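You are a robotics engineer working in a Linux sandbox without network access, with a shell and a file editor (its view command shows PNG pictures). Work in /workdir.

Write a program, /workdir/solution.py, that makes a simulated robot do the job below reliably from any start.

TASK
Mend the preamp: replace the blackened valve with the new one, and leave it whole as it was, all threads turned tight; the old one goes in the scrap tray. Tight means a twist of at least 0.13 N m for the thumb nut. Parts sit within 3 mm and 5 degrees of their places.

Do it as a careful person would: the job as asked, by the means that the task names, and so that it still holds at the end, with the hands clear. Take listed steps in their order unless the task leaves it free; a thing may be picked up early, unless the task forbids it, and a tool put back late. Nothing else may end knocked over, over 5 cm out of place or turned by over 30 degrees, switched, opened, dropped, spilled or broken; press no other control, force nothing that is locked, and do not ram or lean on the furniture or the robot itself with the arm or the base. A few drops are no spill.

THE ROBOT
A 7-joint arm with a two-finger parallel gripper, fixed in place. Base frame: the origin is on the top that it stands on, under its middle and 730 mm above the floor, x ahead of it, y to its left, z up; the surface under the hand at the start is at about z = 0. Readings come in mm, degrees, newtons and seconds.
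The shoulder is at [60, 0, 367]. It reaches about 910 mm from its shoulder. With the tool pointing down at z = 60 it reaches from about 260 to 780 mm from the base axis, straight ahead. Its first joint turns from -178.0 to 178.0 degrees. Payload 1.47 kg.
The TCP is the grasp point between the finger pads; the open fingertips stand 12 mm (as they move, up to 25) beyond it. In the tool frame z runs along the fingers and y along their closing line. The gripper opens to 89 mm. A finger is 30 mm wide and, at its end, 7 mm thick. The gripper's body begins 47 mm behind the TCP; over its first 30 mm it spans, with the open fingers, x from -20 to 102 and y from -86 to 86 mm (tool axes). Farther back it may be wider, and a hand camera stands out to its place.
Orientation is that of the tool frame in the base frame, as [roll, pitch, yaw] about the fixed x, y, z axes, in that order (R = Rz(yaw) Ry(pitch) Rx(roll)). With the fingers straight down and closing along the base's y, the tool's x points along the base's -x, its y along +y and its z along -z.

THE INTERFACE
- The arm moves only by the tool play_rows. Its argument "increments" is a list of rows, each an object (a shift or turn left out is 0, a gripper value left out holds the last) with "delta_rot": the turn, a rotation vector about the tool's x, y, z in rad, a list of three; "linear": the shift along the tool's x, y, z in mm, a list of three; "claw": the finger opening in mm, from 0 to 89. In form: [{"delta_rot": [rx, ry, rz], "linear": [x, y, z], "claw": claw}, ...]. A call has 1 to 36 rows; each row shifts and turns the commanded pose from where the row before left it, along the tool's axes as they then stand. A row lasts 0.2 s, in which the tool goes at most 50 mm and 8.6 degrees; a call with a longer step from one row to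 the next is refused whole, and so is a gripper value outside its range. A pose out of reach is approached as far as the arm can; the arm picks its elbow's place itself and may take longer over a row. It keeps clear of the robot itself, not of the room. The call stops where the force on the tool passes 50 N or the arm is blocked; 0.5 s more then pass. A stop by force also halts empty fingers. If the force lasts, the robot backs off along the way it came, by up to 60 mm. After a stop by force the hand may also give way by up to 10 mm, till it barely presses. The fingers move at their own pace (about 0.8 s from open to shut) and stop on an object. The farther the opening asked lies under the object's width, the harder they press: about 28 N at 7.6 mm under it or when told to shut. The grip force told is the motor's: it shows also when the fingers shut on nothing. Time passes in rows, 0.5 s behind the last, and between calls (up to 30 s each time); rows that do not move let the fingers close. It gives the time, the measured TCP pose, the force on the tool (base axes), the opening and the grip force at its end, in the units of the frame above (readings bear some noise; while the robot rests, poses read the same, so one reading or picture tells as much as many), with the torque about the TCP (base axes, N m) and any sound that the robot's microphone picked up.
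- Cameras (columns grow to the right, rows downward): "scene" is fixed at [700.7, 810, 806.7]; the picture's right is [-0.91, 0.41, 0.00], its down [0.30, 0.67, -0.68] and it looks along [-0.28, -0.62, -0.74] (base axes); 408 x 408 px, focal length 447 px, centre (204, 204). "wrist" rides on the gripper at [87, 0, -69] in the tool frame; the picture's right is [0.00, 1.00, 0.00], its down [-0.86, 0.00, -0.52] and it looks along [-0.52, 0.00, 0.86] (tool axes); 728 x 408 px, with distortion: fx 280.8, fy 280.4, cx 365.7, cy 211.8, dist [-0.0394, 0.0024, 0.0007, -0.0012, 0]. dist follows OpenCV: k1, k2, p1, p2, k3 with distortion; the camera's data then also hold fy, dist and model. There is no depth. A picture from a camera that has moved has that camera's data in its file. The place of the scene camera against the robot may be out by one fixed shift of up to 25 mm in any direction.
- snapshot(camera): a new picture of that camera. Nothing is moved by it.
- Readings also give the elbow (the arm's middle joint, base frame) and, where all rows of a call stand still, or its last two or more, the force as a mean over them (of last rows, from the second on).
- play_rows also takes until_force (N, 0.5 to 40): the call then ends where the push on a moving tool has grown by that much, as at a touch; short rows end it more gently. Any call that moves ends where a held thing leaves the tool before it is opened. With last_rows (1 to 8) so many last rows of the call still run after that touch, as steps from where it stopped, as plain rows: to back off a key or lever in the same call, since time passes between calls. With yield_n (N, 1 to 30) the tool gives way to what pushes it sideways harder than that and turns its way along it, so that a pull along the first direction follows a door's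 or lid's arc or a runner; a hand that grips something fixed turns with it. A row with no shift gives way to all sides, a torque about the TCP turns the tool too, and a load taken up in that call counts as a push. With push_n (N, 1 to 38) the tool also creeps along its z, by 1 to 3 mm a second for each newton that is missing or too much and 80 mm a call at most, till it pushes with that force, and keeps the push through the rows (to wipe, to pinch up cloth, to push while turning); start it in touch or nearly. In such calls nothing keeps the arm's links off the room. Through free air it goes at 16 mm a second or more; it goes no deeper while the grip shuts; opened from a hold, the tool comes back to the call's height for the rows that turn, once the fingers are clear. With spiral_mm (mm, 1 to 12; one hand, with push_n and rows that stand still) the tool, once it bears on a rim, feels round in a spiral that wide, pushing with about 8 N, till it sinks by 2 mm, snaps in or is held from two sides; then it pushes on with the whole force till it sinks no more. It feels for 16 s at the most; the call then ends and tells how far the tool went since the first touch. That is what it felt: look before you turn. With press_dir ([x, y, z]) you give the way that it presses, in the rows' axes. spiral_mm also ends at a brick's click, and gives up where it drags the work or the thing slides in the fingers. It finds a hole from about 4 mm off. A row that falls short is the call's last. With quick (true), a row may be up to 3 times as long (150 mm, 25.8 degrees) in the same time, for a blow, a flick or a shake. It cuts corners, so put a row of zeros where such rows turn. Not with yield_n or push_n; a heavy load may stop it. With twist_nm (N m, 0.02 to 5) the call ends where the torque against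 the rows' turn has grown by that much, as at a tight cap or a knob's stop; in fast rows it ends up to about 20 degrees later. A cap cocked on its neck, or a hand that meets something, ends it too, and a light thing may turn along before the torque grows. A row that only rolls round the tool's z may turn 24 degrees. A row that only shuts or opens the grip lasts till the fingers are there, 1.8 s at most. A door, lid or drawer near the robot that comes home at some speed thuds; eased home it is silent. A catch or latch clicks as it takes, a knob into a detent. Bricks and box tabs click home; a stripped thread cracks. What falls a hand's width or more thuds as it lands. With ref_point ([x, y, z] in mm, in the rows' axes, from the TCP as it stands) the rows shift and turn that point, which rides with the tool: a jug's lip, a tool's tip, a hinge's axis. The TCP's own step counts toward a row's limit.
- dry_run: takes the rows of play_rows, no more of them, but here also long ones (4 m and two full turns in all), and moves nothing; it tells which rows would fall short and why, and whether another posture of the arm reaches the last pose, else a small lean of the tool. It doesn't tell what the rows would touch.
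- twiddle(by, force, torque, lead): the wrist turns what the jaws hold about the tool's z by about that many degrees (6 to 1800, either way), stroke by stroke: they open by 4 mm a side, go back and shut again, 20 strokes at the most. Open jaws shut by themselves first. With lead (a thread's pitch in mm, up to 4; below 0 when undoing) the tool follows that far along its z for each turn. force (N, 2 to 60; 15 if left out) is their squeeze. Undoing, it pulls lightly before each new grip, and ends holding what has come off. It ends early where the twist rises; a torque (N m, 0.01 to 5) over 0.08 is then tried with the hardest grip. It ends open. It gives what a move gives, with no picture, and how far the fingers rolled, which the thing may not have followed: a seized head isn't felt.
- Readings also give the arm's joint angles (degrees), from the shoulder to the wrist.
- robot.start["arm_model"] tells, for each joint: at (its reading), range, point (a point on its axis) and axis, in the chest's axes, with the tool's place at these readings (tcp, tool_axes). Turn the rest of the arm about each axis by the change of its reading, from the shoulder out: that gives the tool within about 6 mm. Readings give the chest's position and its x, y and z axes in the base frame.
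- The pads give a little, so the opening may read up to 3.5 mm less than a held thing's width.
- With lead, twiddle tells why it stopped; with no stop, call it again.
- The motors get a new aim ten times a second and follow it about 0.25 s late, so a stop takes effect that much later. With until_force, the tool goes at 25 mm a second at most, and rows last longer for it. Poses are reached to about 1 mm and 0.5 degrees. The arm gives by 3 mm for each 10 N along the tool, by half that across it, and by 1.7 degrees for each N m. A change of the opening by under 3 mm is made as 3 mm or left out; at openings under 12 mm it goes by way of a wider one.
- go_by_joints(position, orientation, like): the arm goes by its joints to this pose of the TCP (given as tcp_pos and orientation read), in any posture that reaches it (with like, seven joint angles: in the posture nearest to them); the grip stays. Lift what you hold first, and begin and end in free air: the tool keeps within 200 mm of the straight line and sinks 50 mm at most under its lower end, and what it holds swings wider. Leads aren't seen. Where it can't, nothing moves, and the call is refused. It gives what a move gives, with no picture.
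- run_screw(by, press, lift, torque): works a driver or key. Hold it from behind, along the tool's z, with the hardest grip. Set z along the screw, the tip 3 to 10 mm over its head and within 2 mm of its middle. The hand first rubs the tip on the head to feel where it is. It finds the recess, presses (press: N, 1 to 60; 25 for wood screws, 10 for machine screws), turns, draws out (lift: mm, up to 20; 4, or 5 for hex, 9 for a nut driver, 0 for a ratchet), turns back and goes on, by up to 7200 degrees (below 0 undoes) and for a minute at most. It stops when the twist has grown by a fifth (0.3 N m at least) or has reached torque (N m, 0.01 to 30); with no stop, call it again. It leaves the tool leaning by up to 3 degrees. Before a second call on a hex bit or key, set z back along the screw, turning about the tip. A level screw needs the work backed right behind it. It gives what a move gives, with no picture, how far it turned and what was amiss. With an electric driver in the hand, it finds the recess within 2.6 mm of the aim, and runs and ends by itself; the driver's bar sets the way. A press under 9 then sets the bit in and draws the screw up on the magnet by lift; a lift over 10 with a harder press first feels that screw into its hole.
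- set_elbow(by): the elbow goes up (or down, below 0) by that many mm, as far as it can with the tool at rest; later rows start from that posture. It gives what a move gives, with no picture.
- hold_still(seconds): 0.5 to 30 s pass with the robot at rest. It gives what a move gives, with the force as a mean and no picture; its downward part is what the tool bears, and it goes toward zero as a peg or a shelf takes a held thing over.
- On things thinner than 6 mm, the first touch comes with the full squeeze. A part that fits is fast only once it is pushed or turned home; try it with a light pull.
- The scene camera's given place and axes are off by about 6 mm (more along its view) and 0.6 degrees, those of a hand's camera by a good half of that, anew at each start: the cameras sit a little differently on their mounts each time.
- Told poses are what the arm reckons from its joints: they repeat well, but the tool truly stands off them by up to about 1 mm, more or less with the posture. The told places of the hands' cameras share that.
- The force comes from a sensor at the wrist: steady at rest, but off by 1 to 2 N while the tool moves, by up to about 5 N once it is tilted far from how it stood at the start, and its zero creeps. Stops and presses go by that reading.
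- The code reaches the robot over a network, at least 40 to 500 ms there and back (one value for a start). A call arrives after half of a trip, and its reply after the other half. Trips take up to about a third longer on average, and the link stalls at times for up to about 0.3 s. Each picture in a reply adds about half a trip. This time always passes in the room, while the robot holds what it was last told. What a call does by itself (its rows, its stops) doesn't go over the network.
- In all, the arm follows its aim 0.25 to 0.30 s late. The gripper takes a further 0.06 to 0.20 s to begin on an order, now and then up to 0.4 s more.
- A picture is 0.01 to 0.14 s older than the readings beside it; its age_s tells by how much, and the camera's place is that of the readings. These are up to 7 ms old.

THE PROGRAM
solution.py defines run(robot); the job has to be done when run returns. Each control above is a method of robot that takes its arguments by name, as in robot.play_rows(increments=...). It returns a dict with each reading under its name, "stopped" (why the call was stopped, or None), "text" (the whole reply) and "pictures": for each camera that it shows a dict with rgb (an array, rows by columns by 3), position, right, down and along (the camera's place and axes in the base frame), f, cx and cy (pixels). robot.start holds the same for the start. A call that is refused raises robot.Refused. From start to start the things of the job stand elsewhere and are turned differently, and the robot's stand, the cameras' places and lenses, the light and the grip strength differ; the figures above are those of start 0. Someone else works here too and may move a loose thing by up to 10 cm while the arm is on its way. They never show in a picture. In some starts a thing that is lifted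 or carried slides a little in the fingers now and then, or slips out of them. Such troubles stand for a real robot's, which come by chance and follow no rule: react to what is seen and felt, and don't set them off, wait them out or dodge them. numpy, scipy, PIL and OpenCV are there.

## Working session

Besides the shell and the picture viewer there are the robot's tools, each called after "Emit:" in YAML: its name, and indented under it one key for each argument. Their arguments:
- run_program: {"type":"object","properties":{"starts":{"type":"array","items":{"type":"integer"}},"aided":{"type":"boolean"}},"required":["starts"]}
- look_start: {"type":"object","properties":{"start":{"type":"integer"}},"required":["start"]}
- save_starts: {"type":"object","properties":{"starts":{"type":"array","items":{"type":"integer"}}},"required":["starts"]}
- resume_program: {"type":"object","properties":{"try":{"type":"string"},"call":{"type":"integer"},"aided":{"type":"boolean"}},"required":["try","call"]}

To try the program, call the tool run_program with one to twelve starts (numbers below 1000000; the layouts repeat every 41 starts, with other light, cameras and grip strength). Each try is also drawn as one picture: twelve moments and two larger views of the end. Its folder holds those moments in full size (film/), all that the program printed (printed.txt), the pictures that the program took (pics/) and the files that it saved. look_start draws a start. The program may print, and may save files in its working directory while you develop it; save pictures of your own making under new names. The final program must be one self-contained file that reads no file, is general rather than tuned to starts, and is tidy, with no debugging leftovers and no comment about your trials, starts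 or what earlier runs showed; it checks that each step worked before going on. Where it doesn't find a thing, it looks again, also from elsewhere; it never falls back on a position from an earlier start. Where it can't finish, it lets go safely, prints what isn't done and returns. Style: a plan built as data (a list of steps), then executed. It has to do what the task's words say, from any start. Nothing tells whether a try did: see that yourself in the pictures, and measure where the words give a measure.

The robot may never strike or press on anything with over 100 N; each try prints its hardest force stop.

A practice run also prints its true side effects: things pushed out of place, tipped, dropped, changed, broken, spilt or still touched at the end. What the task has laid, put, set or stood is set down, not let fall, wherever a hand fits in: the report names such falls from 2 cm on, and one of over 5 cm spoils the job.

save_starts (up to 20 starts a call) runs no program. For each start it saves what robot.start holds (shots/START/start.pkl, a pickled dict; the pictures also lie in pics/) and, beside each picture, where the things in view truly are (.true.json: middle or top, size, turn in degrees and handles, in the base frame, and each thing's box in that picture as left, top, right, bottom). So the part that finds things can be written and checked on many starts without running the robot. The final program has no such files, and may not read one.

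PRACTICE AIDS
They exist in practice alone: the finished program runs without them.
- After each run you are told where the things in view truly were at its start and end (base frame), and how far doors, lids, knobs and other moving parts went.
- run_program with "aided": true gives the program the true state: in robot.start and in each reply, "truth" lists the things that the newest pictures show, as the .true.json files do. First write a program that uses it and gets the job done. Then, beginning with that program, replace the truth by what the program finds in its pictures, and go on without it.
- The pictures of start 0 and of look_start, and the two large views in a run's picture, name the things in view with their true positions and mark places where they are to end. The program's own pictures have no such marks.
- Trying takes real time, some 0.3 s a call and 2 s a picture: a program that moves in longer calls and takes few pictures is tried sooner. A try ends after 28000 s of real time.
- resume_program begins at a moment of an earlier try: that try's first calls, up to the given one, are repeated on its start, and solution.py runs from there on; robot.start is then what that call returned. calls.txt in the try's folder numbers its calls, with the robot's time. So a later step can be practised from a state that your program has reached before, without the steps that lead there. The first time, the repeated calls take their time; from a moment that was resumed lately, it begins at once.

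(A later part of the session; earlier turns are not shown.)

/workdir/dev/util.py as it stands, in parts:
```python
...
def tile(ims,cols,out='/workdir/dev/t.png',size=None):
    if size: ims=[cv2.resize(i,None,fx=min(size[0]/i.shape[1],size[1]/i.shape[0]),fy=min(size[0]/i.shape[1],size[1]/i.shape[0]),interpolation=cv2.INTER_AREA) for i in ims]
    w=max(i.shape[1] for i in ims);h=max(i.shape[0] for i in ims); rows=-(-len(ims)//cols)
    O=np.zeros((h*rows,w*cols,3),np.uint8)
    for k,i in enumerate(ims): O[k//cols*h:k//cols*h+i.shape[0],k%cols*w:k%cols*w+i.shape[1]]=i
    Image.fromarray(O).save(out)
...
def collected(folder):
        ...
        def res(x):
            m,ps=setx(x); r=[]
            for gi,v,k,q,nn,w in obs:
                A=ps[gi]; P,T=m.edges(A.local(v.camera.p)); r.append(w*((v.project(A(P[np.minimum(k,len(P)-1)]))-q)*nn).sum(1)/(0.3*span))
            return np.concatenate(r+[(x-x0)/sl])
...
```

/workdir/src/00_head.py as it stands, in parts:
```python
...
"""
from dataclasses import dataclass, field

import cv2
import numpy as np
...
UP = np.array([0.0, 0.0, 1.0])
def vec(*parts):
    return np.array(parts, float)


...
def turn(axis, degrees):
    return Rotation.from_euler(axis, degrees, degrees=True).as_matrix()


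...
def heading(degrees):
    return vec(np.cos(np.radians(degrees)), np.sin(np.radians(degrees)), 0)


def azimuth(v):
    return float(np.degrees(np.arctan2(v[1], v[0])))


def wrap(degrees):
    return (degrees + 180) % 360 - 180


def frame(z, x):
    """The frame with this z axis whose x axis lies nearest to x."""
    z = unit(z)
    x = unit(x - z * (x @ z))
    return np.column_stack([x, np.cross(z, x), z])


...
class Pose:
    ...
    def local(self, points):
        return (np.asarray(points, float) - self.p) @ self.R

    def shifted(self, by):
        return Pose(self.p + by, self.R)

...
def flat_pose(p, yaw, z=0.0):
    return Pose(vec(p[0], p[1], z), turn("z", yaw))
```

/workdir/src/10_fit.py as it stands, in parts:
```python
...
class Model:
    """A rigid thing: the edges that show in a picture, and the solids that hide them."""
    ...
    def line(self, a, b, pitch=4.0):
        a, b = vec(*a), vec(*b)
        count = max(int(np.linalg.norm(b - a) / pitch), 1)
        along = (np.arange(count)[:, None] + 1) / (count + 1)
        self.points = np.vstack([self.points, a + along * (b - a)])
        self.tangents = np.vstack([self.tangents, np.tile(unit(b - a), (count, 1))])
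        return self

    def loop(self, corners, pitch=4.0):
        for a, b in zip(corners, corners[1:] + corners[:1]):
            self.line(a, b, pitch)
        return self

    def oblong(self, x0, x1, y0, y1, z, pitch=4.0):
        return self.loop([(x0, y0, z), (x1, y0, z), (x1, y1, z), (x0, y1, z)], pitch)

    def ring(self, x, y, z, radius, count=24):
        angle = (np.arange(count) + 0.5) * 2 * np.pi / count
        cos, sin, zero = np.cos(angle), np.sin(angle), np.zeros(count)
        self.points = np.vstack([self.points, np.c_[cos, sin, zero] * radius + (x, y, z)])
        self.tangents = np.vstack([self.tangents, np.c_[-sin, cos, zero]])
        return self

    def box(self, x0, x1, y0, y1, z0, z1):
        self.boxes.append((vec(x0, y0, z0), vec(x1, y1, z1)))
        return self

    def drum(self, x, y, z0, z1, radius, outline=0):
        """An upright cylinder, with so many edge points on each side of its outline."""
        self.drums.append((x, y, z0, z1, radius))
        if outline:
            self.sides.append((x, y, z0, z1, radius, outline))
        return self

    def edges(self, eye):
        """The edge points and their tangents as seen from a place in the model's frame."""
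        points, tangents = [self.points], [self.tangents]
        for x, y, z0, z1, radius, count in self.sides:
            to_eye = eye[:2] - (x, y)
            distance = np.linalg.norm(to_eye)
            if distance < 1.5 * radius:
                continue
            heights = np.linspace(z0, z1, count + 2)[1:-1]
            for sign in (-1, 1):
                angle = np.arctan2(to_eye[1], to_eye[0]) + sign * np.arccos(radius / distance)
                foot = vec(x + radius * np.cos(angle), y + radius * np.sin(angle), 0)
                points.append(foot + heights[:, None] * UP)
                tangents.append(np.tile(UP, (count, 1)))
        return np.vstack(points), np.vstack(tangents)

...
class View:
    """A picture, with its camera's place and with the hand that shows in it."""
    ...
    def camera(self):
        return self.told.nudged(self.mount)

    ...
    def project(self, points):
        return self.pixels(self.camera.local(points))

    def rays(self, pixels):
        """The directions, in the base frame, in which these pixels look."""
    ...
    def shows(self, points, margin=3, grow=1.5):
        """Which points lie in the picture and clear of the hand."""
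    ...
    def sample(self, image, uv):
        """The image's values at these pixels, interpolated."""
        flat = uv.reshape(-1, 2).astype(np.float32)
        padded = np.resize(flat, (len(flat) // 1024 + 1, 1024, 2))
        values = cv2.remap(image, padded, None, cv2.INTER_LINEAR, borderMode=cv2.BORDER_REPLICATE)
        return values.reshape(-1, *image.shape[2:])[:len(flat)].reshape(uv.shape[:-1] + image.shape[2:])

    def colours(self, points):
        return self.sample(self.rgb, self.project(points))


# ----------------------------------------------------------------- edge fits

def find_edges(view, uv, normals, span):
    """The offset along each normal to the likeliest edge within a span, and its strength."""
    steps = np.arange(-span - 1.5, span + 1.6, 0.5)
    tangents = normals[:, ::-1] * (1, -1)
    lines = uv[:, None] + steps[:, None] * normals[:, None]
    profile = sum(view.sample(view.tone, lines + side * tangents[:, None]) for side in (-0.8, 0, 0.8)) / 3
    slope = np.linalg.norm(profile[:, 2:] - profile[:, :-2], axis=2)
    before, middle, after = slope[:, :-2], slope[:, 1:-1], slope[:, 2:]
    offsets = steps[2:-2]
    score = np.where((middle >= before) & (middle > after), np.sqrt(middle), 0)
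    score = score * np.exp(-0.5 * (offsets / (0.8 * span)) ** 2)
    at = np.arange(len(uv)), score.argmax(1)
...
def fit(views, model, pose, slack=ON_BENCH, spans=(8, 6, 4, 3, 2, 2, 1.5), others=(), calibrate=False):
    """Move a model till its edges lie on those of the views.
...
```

View /workdir/dev/t.png

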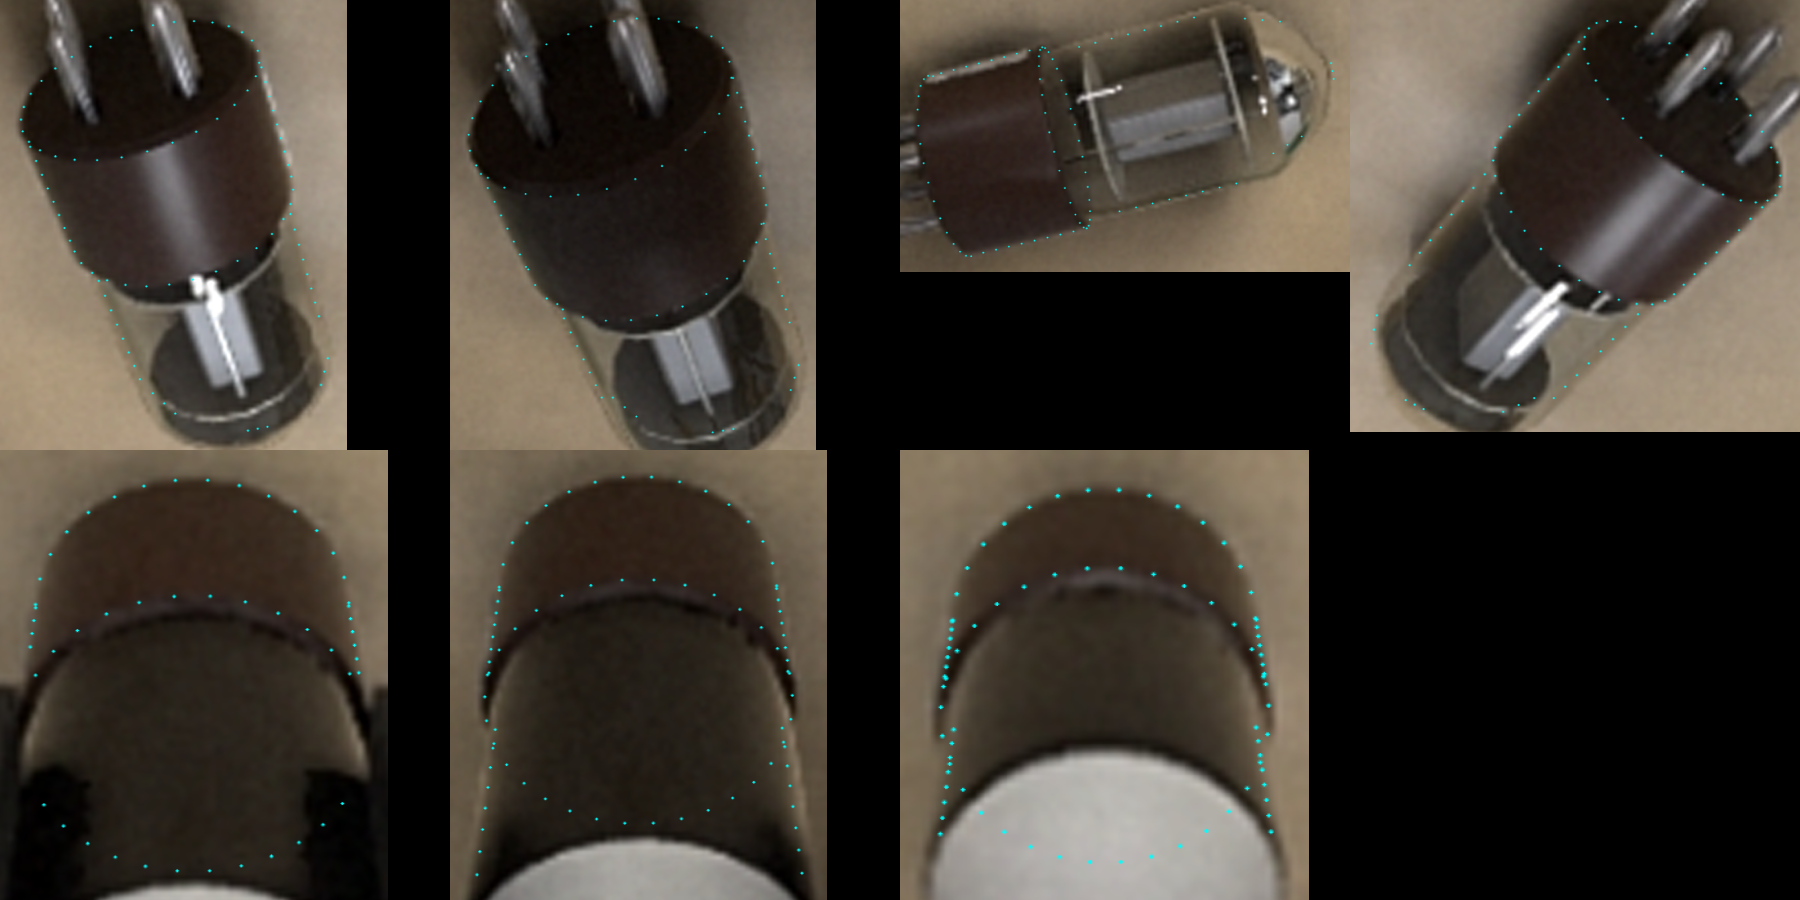

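```bash
cd /workdir; python - <<'E'
s=open('src/10_fit.py').read()
s=s.replace('''    def edges(self, eye):''','''    def add(self, other, shift):
        """Take in another model, shifted."""
        x, y, z = shift
        self.points = np.vstack([self.points, other.points + shift])
        self.tangents = np.vstack([self.tangents, other.tangents])
        self.boxes += [(low + shift, high + shift) for low, high in other.boxes]
        for mine, theirs in ((self.drums, other.drums), (self.sides, other.sides)):
            mine += [(a + x, b + y, z0 + z, z1 + z, *rest) for a, b, z0, z1, *rest in theirs]
        return self

    def edges(self, eye):''')
s=s.replace('''    def drum(self, x, y, z0, z1, radius, outline=0):
        """An upright cylinder, with so many edge points on each side of its outline."""
        self.drums.append((x, y, z0, z1, radius))
        if outline:
            self.sides.append((x, y, z0, z1, radius, outline))
        return self
''','''    def drum(self, x, y, z0, z1, radius):
        self.drums.append((x, y, z0, z1, radius))
        return self

    def outline(self, x, y, z0, z1, radius, count):
        """The two sides of an upright cylinder, wherever it is seen from."""
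        self.sides.append((x, y, z0, z1, radius, count))
        return self
''')
s=s.replace('''    def colours(self, points):
        return self.sample(self.rgb, self.project(points))
''','''    def colours(self, points):
        return self.sample(self.rgb, self.project(points))

    @cached_property
    def hues(self):
        """For each pixel: the logarithms of red over green, of blue over green and of green."""
        red, green, blue = np.log(cv2.GaussianBlur(self.rgb, (0, 0), 0.9) + 6).transpose(2, 0, 1)
        return np.dstack([red - green, blue - green, green])

    @cached_property
    def clear(self):
        """For each pixel: 1 where it shows the room, 0 on the hand and on the picture's border."""
        rows, columns = self.rgb.shape[:2]
        pixels = np.dstack(np.meshgrid(np.arange(1.5, columns, 4), np.arange(1.5, rows, 4)))
        shown = self.shows(self.camera.p + 400 * self.rays(pixels).reshape(-1, 3), grow=3.0)
        return cv2.resize(shown.reshape(pixels.shape[:2]).astype(np.float32), (columns, rows))
''')
open('src/10_fit.py','w').write(s)
s=open('src/00_head.py').read()
s=s.replace("from dataclasses import dataclass, field\n","from dataclasses import dataclass, field\nfrom functools import cached_property\n")
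open('src/00_head.py','w').write(s)
E
cat > src/12_things.py <<'E'
# ------------------------------------------------------------------ the parts

# The preamp's frame lies on the bench midway between its studs, with y toward its back.
STUD, SOCKET = 82.0, 30.0
DECK, SOCKET_TOP, GUARD_TOP, STUD_TOP = 33.0, 36.0, 105.4, 115.0
GUARD_HEIGHT, NUT_HEIGHT, PITCH = 10.1, 13.0, 0.8
PIN, BASE_HEIGHT, BASE_RADIUS, VALVE_TOP = 12.0, 19.0, 14.85, 62.0
TRAY_FLOOR, TRAY_RIM = 4.0, 25.0


def nut_model():
    """A thumb nut, from the middle of its underside."""
    return (Model().ring(0, 0, NUT_HEIGHT, 9.45).ring(0, 0, 0.1, 9.45).ring(0, 0, NUT_HEIGHT, 2.57, 10)
            .drum(0, 0, 0, NUT_HEIGHT, 9.45).outline(0, 0, 0, NUT_HEIGHT, 9.45, 4))


def guard_model():
    """The guard, from the middle of its top."""
    model = Model().oblong(-96, 96, -22, 22, 0, 6).box(-96, 96, -22, 22, -GUARD_HEIGHT, 0)
    for side in (-1, 1):
        model.line((-96, 22 * side, -GUARD_HEIGHT), (96, 22 * side, -GUARD_HEIGHT), 6)
        for x in (11 * side, 33 * side, 55 * side):
            model.oblong(x - 2.5, x + 2.5, -13, 13, 0, 5)
    return model


def valve_model():
    """A valve, from the middle of its base's underside, with z toward its top and its stripe at -y."""
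    return (Model().ring(0, 0, 0, BASE_RADIUS, 40).ring(0, 0, BASE_HEIGHT, BASE_RADIUS, 24)
            .drum(0, 0, 0, BASE_HEIGHT, BASE_RADIUS).drum(0, 0, BASE_HEIGHT, 56, 13.8)
            .outline(0, 0, 0, BASE_HEIGHT, BASE_RADIUS, 10).outline(0, 0, 23, 46, 13.8, 6))


def stud_model():
    """A stud that stands out of the guard, from the middle of its top."""
    return Model().ring(0, 0, 0, 2.5, 14).outline(0, 0, GUARD_TOP - STUD_TOP, 0, 2.5, 7)


def preamp_model(guard=False, nuts=(), empty=()):
    """The preamp with or without its guard; nuts and empty sockets are named by their sides."""
    model = Model().oblong(-98, 98, -37, 73, DECK, 6).box(-98, 98, -37, 73, 0, DECK)
    model.box(-39, 39, 40, 71, DECK, 75)
    for side in (-1, 1):
        x = SOCKET * side
        model.oblong(x - 18, x + 18, -18, 18, SOCKET_TOP - 0.1)
        model.loop([(x, -18.7, DECK), (x - 3, -24.5, DECK), (x + 3, -24.5, DECK)], 3)
        model.drum(STUD * side, 0, DECK, 103, 5.4).outline(STUD * side, 0, DECK, 103, 5.4, 8)
        if side in empty:
            model.oblong(x - 11, x + 11, -11, 11, SOCKET_TOP)
            for across in (-5.75, 5.75):
                model.ring(x + across, -5.8, SOCKET_TOP, 2.0, 8).ring(x + across, 5.73, SOCKET_TOP, 1.5, 8)
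        else:
            model.drum(x, 0, SOCKET_TOP, SOCKET_TOP + VALVE_TOP, 16)
        if side in nuts:
            model.add(nut_model(), vec(STUD * side, 0, GUARD_TOP))
    return model.add(guard_model(), UP * GUARD_TOP) if guard else model


# ------------------------------------------------------------ colour searches

# Hues (see View.hues) against those of the bench's wood: their middle and their spread.
MATERIALS = {
    "wood": ((0.0, -0.01, -0.15), (0.055, 0.065, 0.6)),
    "mat": ((-0.52, 0.02, -0.6), (0.22, 0.1, 0.6)),
    "cloth": ((-0.27, 0.32, -0.4), (0.1, 0.1, 0.4)),
    "paper": ((-0.07, 0.14, -0.1), (0.06, 0.06, 0.5)),
    "beech": ((0.11, -0.13, -0.3), (0.07, 0.08, 0.6)),
    "cream": ((-0.05, 0.07, 0.0), (0.05, 0.06, 0.55)),
    "steel": ((-0.11, 0.22, -0.2), (0.07, 0.07, 0.35)),
    "black": ((-0.08, 0.2, -1.1), (0.13, 0.14, 0.55)),
    "red": ((0.8, 0.03, -1.0), (0.35, 0.2, 0.8)),
    "brass": ((0.22, -0.65, -0.3), (0.16, 0.4, 0.9)),
    "brown": ((0.16, 0.14, -1.2), (0.16, 0.15, 0.5)),
    "glass": ((-0.1, 0.16, -0.6), (0.16, 0.11, 0.8)),
}
BENCH = ("wood", "mat")


def green_pixels(view):
    """Where the green cutting mat shows, under any light."""
    red, blue, _ = view.hues.transpose(2, 0, 1)
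    return ndimage.binary_opening((red < -0.17) & (blue < 0) & (view.clear > 0.5), iterations=2)


def wood_hues(views):
    """The hues of the bench's wood: the commonest near those that the mat's own suggest."""
    mat = np.vstack([view.hues[green_pixels(view)] for view in views])
    if len(mat) < 2000:
        return None
    hues = np.vstack([view.hues[view.clear > 0.5][::7] for view in views])
    wood = np.median(mat, 0) + (0.55, -0.03, 0.6)
    for _ in range(8):
        weight = np.exp(-(((hues - wood) / (0.04, 0.04, 0.2)) ** 2).sum(1)) + 1e-12
        wood = weight @ hues / weight.sum()
    return wood


class Sight:
    """Some views together, read as materials."""

    def __init__(self, views, wood):
        self.views, self.wood, self.images = views, wood, {}

    def image(self, view, materials):
        """How much each pixel looks like one of the materials, beside whether it is clear."""
        if (id(view), materials) not in self.images:
            hues = view.hues - self.wood.astype(np.float32)
            far = np.min([(((hues - np.float32(MATERIALS[name][0])) / np.float32(MATERIALS[name][1])) ** 2).sum(2)
                          for name in materials], 0)
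            self.images[id(view), materials] = np.dstack([view.clear / (1 + far ** 3), view.clear])
        return self.images[id(view), materials]

    def each(self, materials, points):
        """For each view and point: the likeness to the materials, and whether the point is in view."""
        both = np.array([view.sample(self.image(view, materials), view.project(points)) for view in self.views])
        return both[..., 0], both[..., 1]

    def share(self, materials, points):
        """The mean likeness over the views and over the points' last axis; low where little is in view."""
        like, seen = self.each(materials, points)
        return like.sum((0, -1)) / np.maximum(seen.sum((0, -1)), 0.7 * points.shape[-2])

    def score(self, looks, places):
        """How well a thing's looks fit at each of some places (x, y, yaw), from 0 to 1."""
        cos, sin = np.cos(np.radians(places[:, 2:])), np.sin(np.radians(places[:, 2:]))
        total = 0
        for materials, weight, points in looks:
            x, y, z = points.T
            world = np.dstack([places[:, :1] + cos * x - sin * y, places[:, 1:2] + sin * x + cos * y, z + 0 * cos])
            share = self.share(materials, world)
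            total = total + abs(weight) * np.log(0.05 + 0.95 * (share if weight > 0 else 1 - share))
        return np.exp(total / sum(abs(weight) for _, weight, _ in looks))

    def search(self, looks, spots, turns=36, count=4):
        """The best few places for a thing, as (score, pose), with its first patch on one of the spots."""
        materials, _, points = looks[0]
        anchor = points.mean(0)
        likeness = self.share(materials, spots[:, None] + grid((-3, 3), (-3, 3), anchor[2]))
        spots = spots[np.argsort(-likeness)[:min(500, (likeness > 0.15).sum())]]
        if not len(spots):
            return []
        places = np.vstack([np.c_[(spots - turn("z", yaw) @ anchor)[:, :2], np.full(len(spots), yaw)]
                            for yaw in np.arange(turns) * 360 / turns])
        scores, found = self.score(looks, places), []
        steps = np.array(list(product((0, -1, 1), repeat=3)))
        while len(found) < count and scores.max() > 0.1:
            best = places[scores.argmax()]
            scores[np.linalg.norm(places[:, :2] - best[:2], axis=1) < 18] = 0
            for size in (3, 3, 2, 2, 1, 1, 0.5):
                near = best + steps * size
                tried = self.score(looks, near)
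                best = near[tried.argmax()]
            found.append((float(tried.max()), flat_pose(best, best[2])))
        return sorted(found, key=lambda entry: -entry[0])


def grid(xs, ys, z):
    return np.array([(x, y, z) for x in xs for y in ys], float)


def circle(radius, z, count):
    return np.array([heading(angle) * radius + UP * z for angle in np.arange(count) * 360 / count])


def border(half_x, half_y, z):
    """Points round an oblong."""
    along = (-0.75, -0.25, 0.25, 0.75)
    return np.vstack([grid(half_x * vec(*along), (-half_y, half_y), z), grid((-half_x, half_x), half_y * vec(*along), z)])


# A thing's looks are patches: their materials, their weight (below 0: anything else) and their points.

def preamp_looks(guard):
    looks = [(("steel",), 1, grid((-31, -10, 10, 31), (47, 55, 63), 73)),
             (("steel",), -0.7, border(46, 22, 73) + (0, 55, 0)),
             (("cream",), 1, grid((-91, -68, 68, 91), (42, 66), DECK)),
             (("cream",), 0.5, grid((-91, -62, 0, 62, 91), (-31,), DECK)),
             (("cream",), -0.5, border(112, 69, DECK / 2) + (0, 18, 0))]
    return looks + [(("black",), 1, grid((-90, -66, -22, 22, 66, 90), (-17, 17), GUARD_TOP))] * guard


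def guard_looks(z):
    return [(("black",), 1, grid((-22, 0, 22), (-16, 0, 16), z)),
            (("black",), 1, grid((-91, -68, -44, 44, 68, 91), (-18, 18), z)),
            (("black",), -1, border(104, 31, z))]


def nut_looks(z):
    return [(("brass",), 1, circle(6.2, z + NUT_HEIGHT, 8)), (("brass",), -0.7, circle(15, z + NUT_HEIGHT - 3, 12))]


def lying_looks(z, ground=BENCH):
    """A valve on its side, with x from its base's underside toward its top."""
    return [(("brown",), 1.3, grid((4, 9.5, 15), (-9, 0, 9), z + 15)),
            (("glass", "black"), 1, grid((28, 37, 46, 54), (-4, 4), z + 15)),
            (("brown",), -0.5, grid((-10, 30, 40), (-9, 9), z + 15)),
            (ground, 1, border(50, 26, z + 8) + (25, 0, 0))]


def standing_looks():
    return [(("brown", "black", "glass"), 1, np.vstack([circle(8, z, 4) for z in (18, 28)])),
            (("brown", "black", "glass"), 1, np.vstack([circle(5, z, 4) for z in (45, 62)])),
            (BENCH, 0.5, circle(36, 35, 12))]


TRAY_LOOKS = [(("red",), 1, grid((-30, 0, 30), (-50, -17, 17, 50), TRAY_FLOOR)),
              (("red",), 1, border(41, 63, TRAY_RIM - 5)), (("red",), -1, border(51, 73, TRAY_RIM - 5))]


E
sed -i 's/^from functools import cached_property/from functools import cached_property\nfrom itertools import product/' src/00_head.py
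cat > dev/p1.py <<'E'
from util import *
import time
ims=[]
def zone(az,pitch=6):
    g=grid(np.arange(-400,1000,pitch),np.arange(-900,1000,pitch),0); d=g-(60,0,0); r=np.hypot(*d.T[:2]); a=wrap(np.degrees(np.arctan2(d[:,1],d[:,0]))-az)
    return g[(r>220)&(r<920)&(np.abs(a)<70)]
for i in range(12):
    V,T,m=collected(f'/workdir/runs/019_start{i}'); vs=V['survey']; t0=time.time()
    w=wood_hues(vs); S=Sight(vs,w); Z=zone(azimuth(T['valve block'].p-(60,0,0))); out=f'{i} {w} '
    for name,looks,tr in(('pre',preamp_looks(True),T['preamp']),('tray',TRAY_LOOKS,T['scrap tray']),('spare',lying_looks(0),T['spare']),('nut',nut_looks(GUARD_TOP),T['thumb nut'])):
        f=S.search(looks,Z,1 if name=='nut' else 36); p=f[0][1]; c=p((25,0,0)) if name=='spare' else p.p
        out+=f'| {name} {[round(x[0],2) for x in f[:3]]} {np.linalg.norm((c-tr.p)[:2]):.0f} {wrap(p.yaw-tr.yaw):.0f} '
    print(out,round(time.time()-t0,1))
    if i in(4,9,6,5):
        v=vs[-2] if i!=9 else vs[2]; im=np.zeros_like(v.rgb)
        for k,c in(('wood',(200,170,110)),('mat',(0,120,0)),('cloth',(60,90,255)),('paper',(255,255,255)),('beech',(255,120,0)),('cream',(255,255,120)),('steel',(0,255,255)),('black',(70,0,110)),('red',(255,0,0)),('brass',(255,0,255)),('brown',(130,40,0))):
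            l=S.image(v,(k,))[...,:1]; im=np.where(l>0.5,c,im)
        ims+=[v.rgb.astype(np.uint8),im.astype(np.uint8)]
tile(ims,2)
E
cd dev; python p1.py
```

```text
0 [ 0.11 -0.17  4.97] | pre [0.8, 0.78, 0.75] 4 0 | tray [0.9, 0.84, 0.74] 5 -1 | spare [0.74, 0.67, 0.61] 6 -69 | nut [0.74, 0.63, 0.63] 359 120  1.8
1 [ 0.09 -0.17  4.87] | pre [0.88, 0.73, 0.68] 3 -0 | tray [0.92, 0.77, 0.73] 2 -180 | spare [0.79, 0.69, 0.67] 4 -74 | nut [0.83, 0.8, 0.79] 7 147  1.6
2 [ 0.12 -0.19  4.8 ] | pre [0.88, 0.86, 0.72] 9 -0 | tray [0.92, 0.79, 0.78] 10 -180 | spare [0.78, 0.69, 0.66] 8 -74 | nut [0.84, 0.77, 0.66] 9 144  1.6
3 [ 0.07 -0.14  5.04] | pre [0.84, 0.71, 0.67] 3 0 | tray [0.94, 0.82, 0.81] 1 -180 | spare [0.83, 0.75, 0.7] 2 -74 | nut [0.74, 0.68, 0.67] 4 128  1.5
4 [ 0.11 -0.23  4.93] | pre [0.85, 0.71, 0.68] 5 0 | tray [0.88, 0.77, 0.74] 2 1 | spare [0.81, 0.77, 0.72] 11 -76 | nut [0.98, 0.94, 0.73] 3 128  1.6
5 [ 0.12 -0.15  4.77] | pre [0.85, 0.76, 0.7] 5 -0 | tray [0.9, 0.78, 0.78] 4 -1 | spare [0.83, 0.71, 0.56] 4 -75 | nut [0.83, 0.8, 0.69] 332 102  1.7
6 [ 0.15 -0.26  4.84] | pre [0.87, 0.77, 0.69] 2 0 | tray [0.85, 0.76, 0.76] 6 -2 | spare [0.69, 0.61, 0.48] 5 -67 | nut [0.82, 0.73, 0.67] 161 104  1.6
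7 [ 0.09 -0.16  4.95] | pre [0.94, 0.81, 0.78] 3 -0 | tray [0.88, 0.88, 0.81] 7 180 | spare [0.77, 0.72, 0.63] 4 -82 | nut [0.89, 0.72] 166 106  1.6
8 [ 0.1  -0.17  4.88] | pre [0.86, 0.79, 0.71] 8 0 | tray [0.92, 0.78, 0.75] 3 -180 | spare [0.78, 0.69, 0.53] 4 -78 | nut [0.74, 0.73, 0.72] 5 153  1.7
9 [ 0.22 -0.27  4.89] | pre [0.8, 0.79, 0.76] 5 -0 | tray [0.85, 0.71, 0.71] 4 0 | spare [0.78, 0.72, 0.66] 5 -75 | nut [0.74, 0.68, 0.55] 160 92  1.9
10 [ 0.15 -0.18  4.93] | pre [0.82, 0.81, 0.65] 11 0 | tray [0.88, 0.75, 0.74] 13 -180 | spare [0.7, 0.62, 0.62] 15 -76 | nut [0.75, 0.73, 0.67] 8 70  1.8
11 [ 0.16 -0.18  4.76] | pre [0.86, 0.72, 0.71] 3 0 | tray [0.93, 0.84, 0.76] 5 -180 | spare [0.83, 0.72, 0.7] 5 -74 | nut [0.86, 0.86, 0.75] 2 130  1.9
```

View /workdir/dev/t.png

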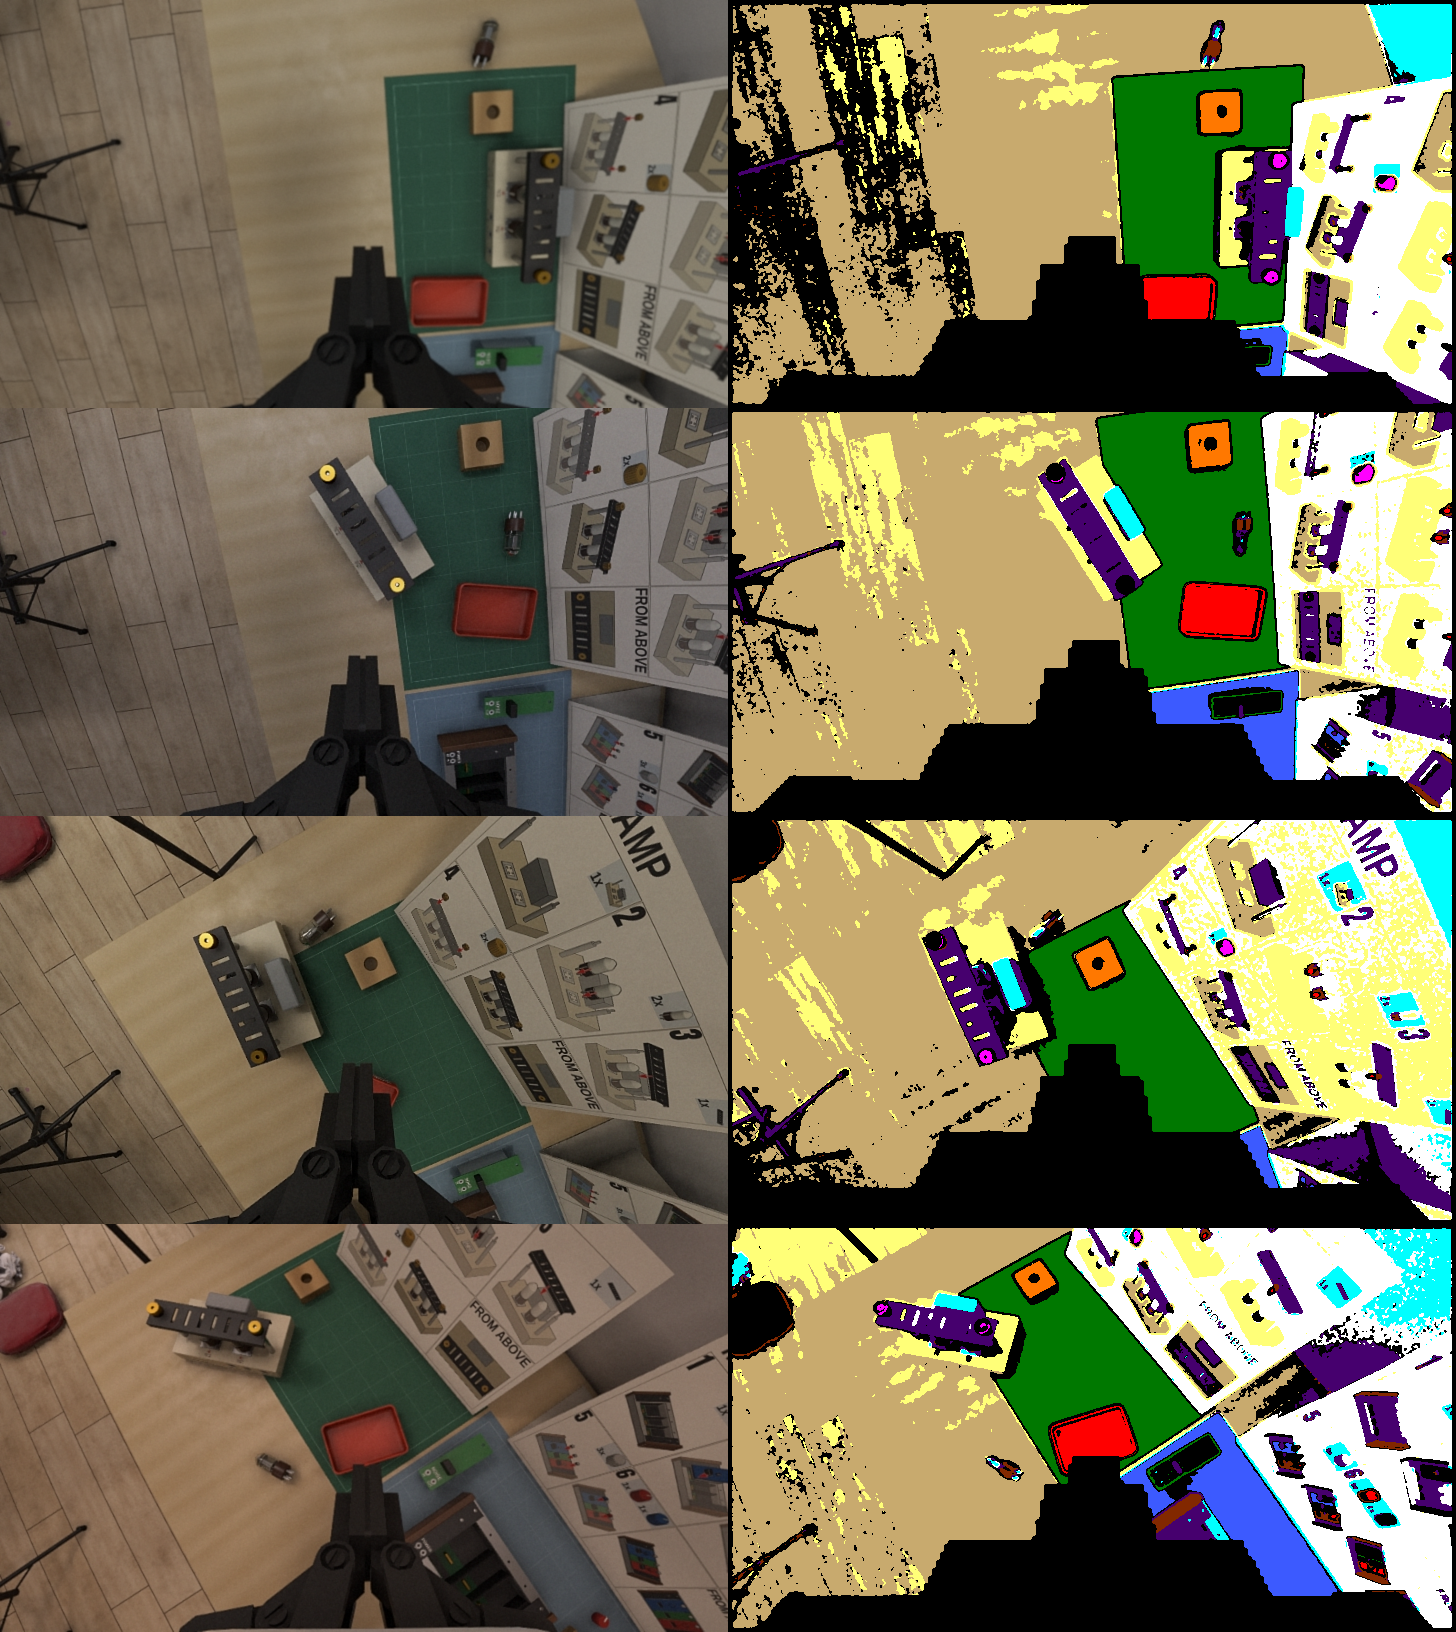

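```bash
cd /workdir/dev; cat > p2.py <<'E'
from util import *
import time
H=[];HB=[];HG=[]; res={}
for i in range(12):
    V,T,m=collected(f'/workdir/runs/019_start{i}'); vs=V['cal']; t0=time.time()
    w=wood_hues(V['survey']); S=Sight(vs,w); tr=T['preamp']; Z=grid(np.arange(-150,150,6),np.arange(-150,150,6),0)+tr.p
    sc,p0=S.search(preamp_looks(True),Z)[0]; M=preamp_model(True,(-1,1))
    p,match=fit(vs,M,p0,spans=(14,10,8,6,4,3,2,2,1.5,1.5),calibrate=True)
    single=[fit([v],M,p,spans=(3,2,1.5,1.5))[0] for v in vs]
    e=np.array([np.r_[p.local(s.p)[:2],wrap(s.yaw-p.yaw)] for s in single])
    print(i,round(sc,2),(p0.p-tr.p)[:2],(p.p-tr.p)[:2],round(wrap(p.yaw-tr.yaw),1),round(match,2),m[:3],m[3:]*57.3,'spread',np.abs(e).max(0),round(time.time()-t0,1))
    res[i]=m.copy()
    for v in vs+V['survey']:
        for s in(-1,1):
            q=p(circle(6.2,118.4,8)+(82*s,0,0))
            if v.shows(q).all(): H.append(np.median(v.sample(v.hues,v.project(q)),0)-w)
    S=Sight(V['spare'],w); tr=T['spare']; Z=grid(np.arange(-100,100,4),np.arange(-100,100,4),0)+tr.p
    sc,l=S.search(lying_looks(0),Z)[0]; g=Pose(l.p+UP*15.5,frame(l.R[:,0]-0.04*UP,UP))
    q,match=fit(V['spare'],valve_model(),g,vec(1,5,5,.2,.02,1e-4),spans=(4,3,2,2,1.5))
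    print('    spare',round(sc,2),l((25,0,0))[:2]-tr.p[:2],round(wrap(l.yaw-tr.yaw)),q((0,0,25))-tr.p,round(wrap(azimuth(q.R[:,2])-tr.yaw),1),round(match,2))
    for v in V['spare']+V['survey']:
        for HH,pts in((HB,grid((4,9.5,15),(-9,0,9),15)),(HG,grid((28,37,46,54),(-4,4),15))):
            pp=flat_pose(q.p,azimuth(q.R[:,2]))(pts)
            if v.shows(pp).all(): HH+=list(v.sample(v.hues,v.project(pp))-w)
for x in(H,HB,HG): print(np.percentile(x,[1,10,30,50,70,90,99],axis=0).T)
H=np.array(H); print(H[np.argsort(H[:,2])][::12])
pickle.dump(res,open('mounts.pkl','wb'))
E
python p2.py
```

```text
0 0.83 [-2.18  0.31] [-1.3  -0.86] 0.4 0.91 [-0.01  2.83 -5.64] [-0.16 -0.34 -0.22] spread [0.52 0.24 0.05] 0.8
    spare 0.86 [-0.41  0.25] -67 [-0.88  1.3  15.69] -74.3 0.96
1 0.86 [ 2.   -0.87] [-1.32 -0.7 ] -0.4 0.92 [-0.35 -1.24  3.85] [-0.32  0.42  0.26] spread [0.07 0.14 0.08] 0.8
    spare 0.9 [0.99 0.2 ] -78 [-1.87  0.45 14.28] -75.1 0.94
2 0.81 [ 1.15 -2.37] [ 0.43 -1.89] -0.1 0.83 [-4.71  0.83 -3.53] [ 0.02 -0.07  0.06] spread [0.25 0.36 0.07] 0.7
    spare 0.84 [2.39 0.42] -71 [ 0.96  0.05 14.07] -73.8 0.75
3 0.87 [-0.13 -0.5 ] [-1.54 -0.83] -0.1 0.83 [ 3.69 -1.51 -3.85] [-0.12 -0.35 -0.3 ] spread [0.48 0.33 0.06] 0.8
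    spare 0.88 [0.84 0.99] -78 [-0.44 -0.07 14.54] -74.2 0.68
4 0.82 [1.15 2.63] [-1.63  2.23] -0.2 0.85 [-1.29 -0.74  1.21] [-0.09  0.25  0.19] spread [0.22 0.11 0.07] 0.8
    spare 0.92 [0.14 3.37] -72 [-0.35  3.1  13.04] -74.3 0.81
5 0.87 [ 2.32 -1.19] [ 1.15 -1.03] 0.2 0.93 [ 1.25 -1.04 -5.12] [0.29 0.16 0.08] spread [0.2  0.29 0.05] 0.7
    spare 0.89 [2.87 0.23] -76 [ 0.9   0.08 12.97] -75.4 0.92
6 0.87 [ 0.84 -0.45] [0.68 1.33] 0.1 0.91 [ 3.68 -0.74 -1.01] [ 0.11 -0.05 -0.12] spread [0.4  0.26 0.04] 0.7
    spare 0.73 [-1.14  4.9 ] -70 [-1.17  2.6  14.28] -73.8 0.96
7 0.88 [-1.68  1.81] [0.72 1.2 ] -0.0 0.92 [-1.44  2.06  5.78] [ 0.22 -0.22 -0.11] spread [0.16 0.13 0.04] 0.8
    spare 0.83 [0.34 2.01] -78 [ 0.9   1.31 15.26] -74.9 0.92
8 0.86 [-1.85 -0.37] [-1.93 -0.32] 0.3 0.89 [-0.83 -1.18 -6.56] [ 0.19 -0.03  0.02] spread [0.06 0.2  0.05] 0.7
    spare 0.84 [0.97 2.39] -78 [-0.6   0.39 14.38] -75.9 0.79
9 0.87 [ 1.5 -1. ] [1.31 0.4 ] 0.0 0.92 [-0.88  0.04 -6.47] [-0.53  0.29  0.18] spread [0.21 0.42 0.07] 0.7
    spare 0.93 [0.85 1.54] -76 [ 2.33  1.16 14.94] -74.9 0.95
10 0.75 [-3.16  1.95] [-1.43  1.49] 0.2 0.89 [ 4.88 -1.69 -1.09] [-0.45  0.41  0.13] spread [0.22 0.26 0.17] 0.8
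    spare 0.81 [-2.51  1.8 ] -78 [-1.92  2.07 13.63] -75.2 0.79
11 0.86 [-1.85  1.13] [-1.42  1.34] 0.6 0.85 [ 1.46  0.87 -3.18] [-0.03  0.06 -0.01] spread [0.08 0.09 0.09] 0.8
    spare 0.88 [3.04 3.13] -75 [-0.33  1.79 13.2 ] -74.2 0.95
[[-0.1   0.04  0.1   0.13  0.15  0.17  0.18]
 [-0.93 -0.89 -0.82 -0.69 -0.61 -0.53 -0.17]
 [-0.82 -0.58 -0.33 -0.14  0.11  0.4   0.61]]
[[-0.08 -0.01  0.05  0.1   0.15  0.21  0.25]
 [-0.05  0.    0.04  0.08  0.12  0.15  0.17]
 [-1.76 -1.56 -1.39 -1.2  -1.   -0.71 -0.42]]
[[-0.25 -0.18 -0.13 -0.1  -0.07 -0.03  0.07]
 [ 0.01  0.06  0.1   0.12  0.15  0.17  0.19]
 [-1.2  -0.93 -0.74 -0.59 -0.45 -0.26  0.16]]
[[ 0.19 -0.91 -1.06]
 [ 0.17 -0.84 -0.63]
 [ 0.16 -0.75 -0.55]
 [ 0.14 -0.65 -0.47]
 [ 0.15 -0.68 -0.35]
 [ 0.14 -0.66 -0.28]
 [ 0.12 -0.66 -0.23]
 [ 0.15 -0.8  -0.18]
 [ 0.11 -0.56 -0.1 ]
 [ 0.16 -0.86 -0.04]
 [ 0.11 -0.61  0.08]
 [ 0.1  -0.53  0.15]
 [ 0.08 -0.46  0.25]
 [-0.01 -0.46  0.38]
 [-0.07 -0.61  0.55]]
```

```bash
cd /workdir; for r in 013 014; do echo == $r; cut -c1-190 runs/${r}_start0/printed.txt | head -42; done; grep -h -o "stopped[^|]*" runs/0*/printed.txt | sort | uniq -c | sort -rn | head -12
```

```text
== 013
[0, 0, 0] [  0.2  -0.6 140.4]
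[1, 0, 0] [  0.9   0.7 145.3]
[2, 0, 0] [  2.1   0.3 145.2]
[3, 0, 0] [  2.9   0.2 145.1]
[-1, 0, 0] [ -1.1  -0.3 140.4]
[-2, 0, 0] [ -2.    0.2 145.5]
[-3, 0, 0] [-2.600e+00 -1.000e-01  1.453e+02]
[0, 1, 0] [-1.000e-01  9.000e-01  1.452e+02]
[0, 2, 0] [  0.3   1.9 145.1]
[0, -1, 0] [  0.   -0.7 145.3]
[0, -2, 0] [ -0.6  -2.4 145.1]
[0, 0, 0] [  0.5   0.2 145. ]
    thumb nut [570.0, 455.0, 122.0] 119.0 0
    thumb nut [419.0, 391.0, 7.0] -90.0 0
turn 371.7 [572.2, 453.5, 145.4] [-179.7, -0.1, -110.1] F [-0.4, -1.7, 6.3] M [0.01, 0.04, 0.02] 19.2 143 
    thumb nut [574.0, 456.0, 117.0] 175.0 41
    thumb nut [419.0, 391.0, 7.0] -90.0 0
turn 381.1 [571.7, 448.7, 143.9] [179.8, 0.8, 55.1] F [-0.3, -1.1, 0.7] M [0.13, 0.04, 0.0] 19.5 -10 stopped in row 7: the torque grew by the amount asked; the commanded pose is now the meas
    valve preamp [551.0, 372.0, 58.0] -112.0 0
    thumb nut [568.0, 445.0, 118.0] 49.0 40
    thumb nut [419.0, 391.0, 7.0] -90.0 0
more 383.6 [572.8, 447.9, 144.0] [179.8, 0.9, 49.4] F [-0.9, -2.1, 1.0] M [0.04, 0.12, 0.02] 19.5 -5 
more 384.7 [572.4, 447.2, 144.3] [179.9, 0.9, 43.0] F [-3.0, -3.6, 3.4] M [0.03, 0.13, 0.03] 19.5 1 
more 385.9 [571.9, 446.8, 144.6] [179.8, 0.9, 37.3] F [-2.9, -4.5, 3.6] M [-0.01, 0.07, 0.04] 19.5 6 
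more 387.0 [571.5, 447.2, 145.1] [179.6, 1.1, 31.3] F [-4.1, -5.7, 4.5] M [-0.03, 0.15, 0.04] 19.5 12 
more 388.1 [571.5, 447.2, 145.5] [179.5, 1.0, 25.2] F [-5.5, -6.5, 5.5] M [-0.08, 0.18, 0.07] 19.5 18 
    valve preamp [551.0, 372.0, 58.0] -112.0 0
    thumb nut [565.0, 446.0, 120.0] 20.0 35
    thumb nut [419.0, 391.0, 7.0] -90.0 0
== 014
[1.2, 0, 0] [ 8.000e-01 -1.000e-01  1.404e+02]
[0, 1.2, 0] [  0.3   1.8 145.3]
   r 0.8 [  0.8   1.5 145.3] [-1.3, -1.0, 4.8]
   r 1.4 [  1.4   1.3 145.2] [-1.2, -1.6, 4.4]
   r 2.0 [ -2.    0.3 140.5] [-6.9, -3.3, 0.4]
[-1.5, -1, 0] [ -1.3  -1.4 145.2]
   r 0.8 [ -0.9  -0.8 145.3] [-0.3, -0.5, 3.7]
   r 1.4 [ -0.4  -0.6 145.3] [-1.6, -1.5, 4.3]
   r 2.0 [ -3.    0.  140.6] [-3.7, 1.1, -0.2]
[1, -1.5, 0] [  0.   -1.8 145.5]
   r 0.8 [  2.4  -1.1 145.3] [-0.8, -0.9, 4.0]
   r 1.4 [  3.6  -1.  145.3] [-1.2, -1.5, 4.4]
   r 2.0 [  4.1  -1.4 145.2] [-1.5, -1.8, 4.9]
   r 2.6 [  4.8  -1.5 145.2] [-1.3, -2.1, 4.7]
   r 3.2 [  5.1  -2.1 145.4] [-1.3, -2.0, 5.2]
[-1.5, 1.5, 0] [ -0.9   1.4 145.3]
   r 0.8 [ -0.8   2.  145.3] [-1.4, -1.9, 4.5]
   r 1.4 [  0.    2.  145.1] [-1.4, -2.1, 4.5]
   r 2.0 [  0.2   1.6 145.1] [-1.4, -1.9, 4.9]
   r 2.6 [  1.4   0.8 145.2] [-1.7, -1.6, 4.8]
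   r 3.2 [ -4.6   0.5 140.7] [-11.7, -5.8, 3.5]
    valve preamp [550.0, 372.0, 58.0] -111.0 0
    thumb nut [563.0, 454.0, 126.0] 119.0 1
    thumb nut [419.0, 391.0, 7.0] -90.0 0
[1.2, 0, 0] [  0.8   0.3 145.5]
spiral 437.4 [575.4, 452.3, 136.0] [-179.8, 0.3, -169.9] F [0.3, -0.7, 0.8] M [0.14, 0.04, -0.01] 19.2 -136 stopped in row 5: it sank and bears again, or is held from two sides; the commande
[0, 1.2, 0] [  0.4   1.7 145.1]
spiral 458.7 [568.8, 452.3, 145.4] [-180.0, 0.3, -170.1] F [1.4, -1.4, 3.6] M [0.08, 0.01, -0.01] 19.2 -135 
[-1.5, -1, 0] [ -1.5  -0.6 145.3]
spiral 472.6 [563.9, 454.1, 140.7] [-179.6, -0.5, -170.1] F [-0.1, -0.9, 0.8] M [0.09, 0.02, 0.0] 19.2 -135 stopped in row 5: it sank and bears again, or is held from two sides; the commande
[1, -1.5, 0] [  1.3  -1.4 145.5]
spiral 483.8 [573.4, 451.5, 135.8] [180.0, -0.2, -170.1] F [-0.1, -0.3, 0.4] M [0.05, 0.01, 0.01] 19.2 -136 stopped in row 5: it sank and bears again, or is held from two sides; the commande
    valve preamp [548.0, 372.0, 58.0] -110.0 0
    thumb nut [572.0, 453.0, 124.0] 118.0 1
    thumb nut [419.0, 391.0, 7.0] -90.0 0
      9 stopped in row 7: the force on the tool changed by as much as was asked; the commanded pose now lies on the row's line, as far along as the tool got
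      5 stopped in row 8: the force on the tool changed by as much as was asked; the commanded pose now lies on the row's line, as far along as the tool got
      3 stopped: the twist at the wrist rose to the torque asked for
      3 stopped in row 5: it sank and bears again, or is held from two sides; the commanded pose i
      2 stopped in row 9: the force on the tool changed by as much as was asked; the commanded pose now lies on the row's line, as far along as the tool got
      2 stopped in row 6: the force on the tool changed by as much as was asked; the commanded pose now lies on the row's line, as far along as the tool got
      2 stopped in row 10: it sank and bears again, or is held from two sides; the commanded pose is now the measured one
      1 stopped: it has come off its thread and is still held
      1 stopped': None, 'text': 'would fall short: row 1 (row 1: the arm is stretched; short by 375.0 mm and 0.0 degrees; no clear posture reaches the last pose from here)', 'would fall short': 'row 1 (row 1: the arm is stretched; short by 375.0 mm and 0.0 degrees; no clear posture reaches the last pose from here)', 'truth': [{'name': 'valve preamp', 'centre': [554.0, 371.0, 58.0], 'size': [196.0, 110.0, 115.0], 'yaw': -114.0, 'tilt': 0, 'foot_top_z': [0.0, 115.0]}, {'name': 'valve guard', 'centre': [538.0, 379.0, 100.0], 'size': [192.0, 44.0, 10.0], 'yaw': -114.0, 'tilt': 0, 'foot_top_z': [95.0, 106.0]}, {'name': 'valve', 'centre': [550.0, 406.0, 61.0], 'size': [30.0, 30.0, 74.0], 'yaw': -114.0, 'tilt': 0, 'foot_top_z': [24.0, 98.0]}, {'name': 'valve', 'centre': [405.0, 238.0, 15.0], 'size': [30.0, 30.0, 74.0], 'yaw': 122.0, 'tilt': 92, 'foot_top_z': [-4.0, 33.0]}, {'name': 'thumb nut', 'centre': [570.0, 454.0, 112.0], 'size': [20.0, 19.0, 13.0], 'yaw': -114.0, 'tilt':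 0, 'foot_top_z': [105.0, 118.0]}, {'name': 'thumb nut', 'centre': [505.0, 304.0, 112.0], 'size': [20.0, 19.0, 13.0], 'yaw': -114.0, 'tilt': 0, 'foot_top_z': [105.0, 118.0]}, {'name': 'blackened valve', 'centre': [526.0, 351.0, 61.0], 'size': [30.0, 30.0, 74.0], 'yaw': -114.0, 'tilt': 0, 'foot_top_z': [24.0, 98.0]}, {'name': 'scrap tray', 'top': [498.0, 67.0, 4.0], 'size': [84.0, 129.0], 'yaw': 67.0}, {'name': 'valve block', 'centre': [716.0, 225.0, 10.0], 'size': [64.0, 64.0, 20.0], 'yaw': -135.0, 'tilt': 0, 'foot_top_z': [0.0, 20.0]}, {'name': 'scrap tray', 'centre': [498.0, 67.0, 13.0], 'size': [90.0, 135.0, 25.0], 'yaw': 67.0, 'tilt': 0, 'foot_top_z': [0.0, 25.0]}], 'pictures': {}}
      1 stopped', 'text', 'taken', 'truth', 'pictures']) taken
      1 stopped', 'text', 't', 'tcp_pos', 'orientation', 'wrist_force', 'moment', 'finger_gap', 'grasp_force', 'joint angles', 'elbow', "joints allow a turn about the tool's z of", 'chest position', 'chest axes', 'truth', 'pictures']) t: 1.9
      1 stopped in row 7: the torque grew by the amount asked; the commanded pose is now the measu
```

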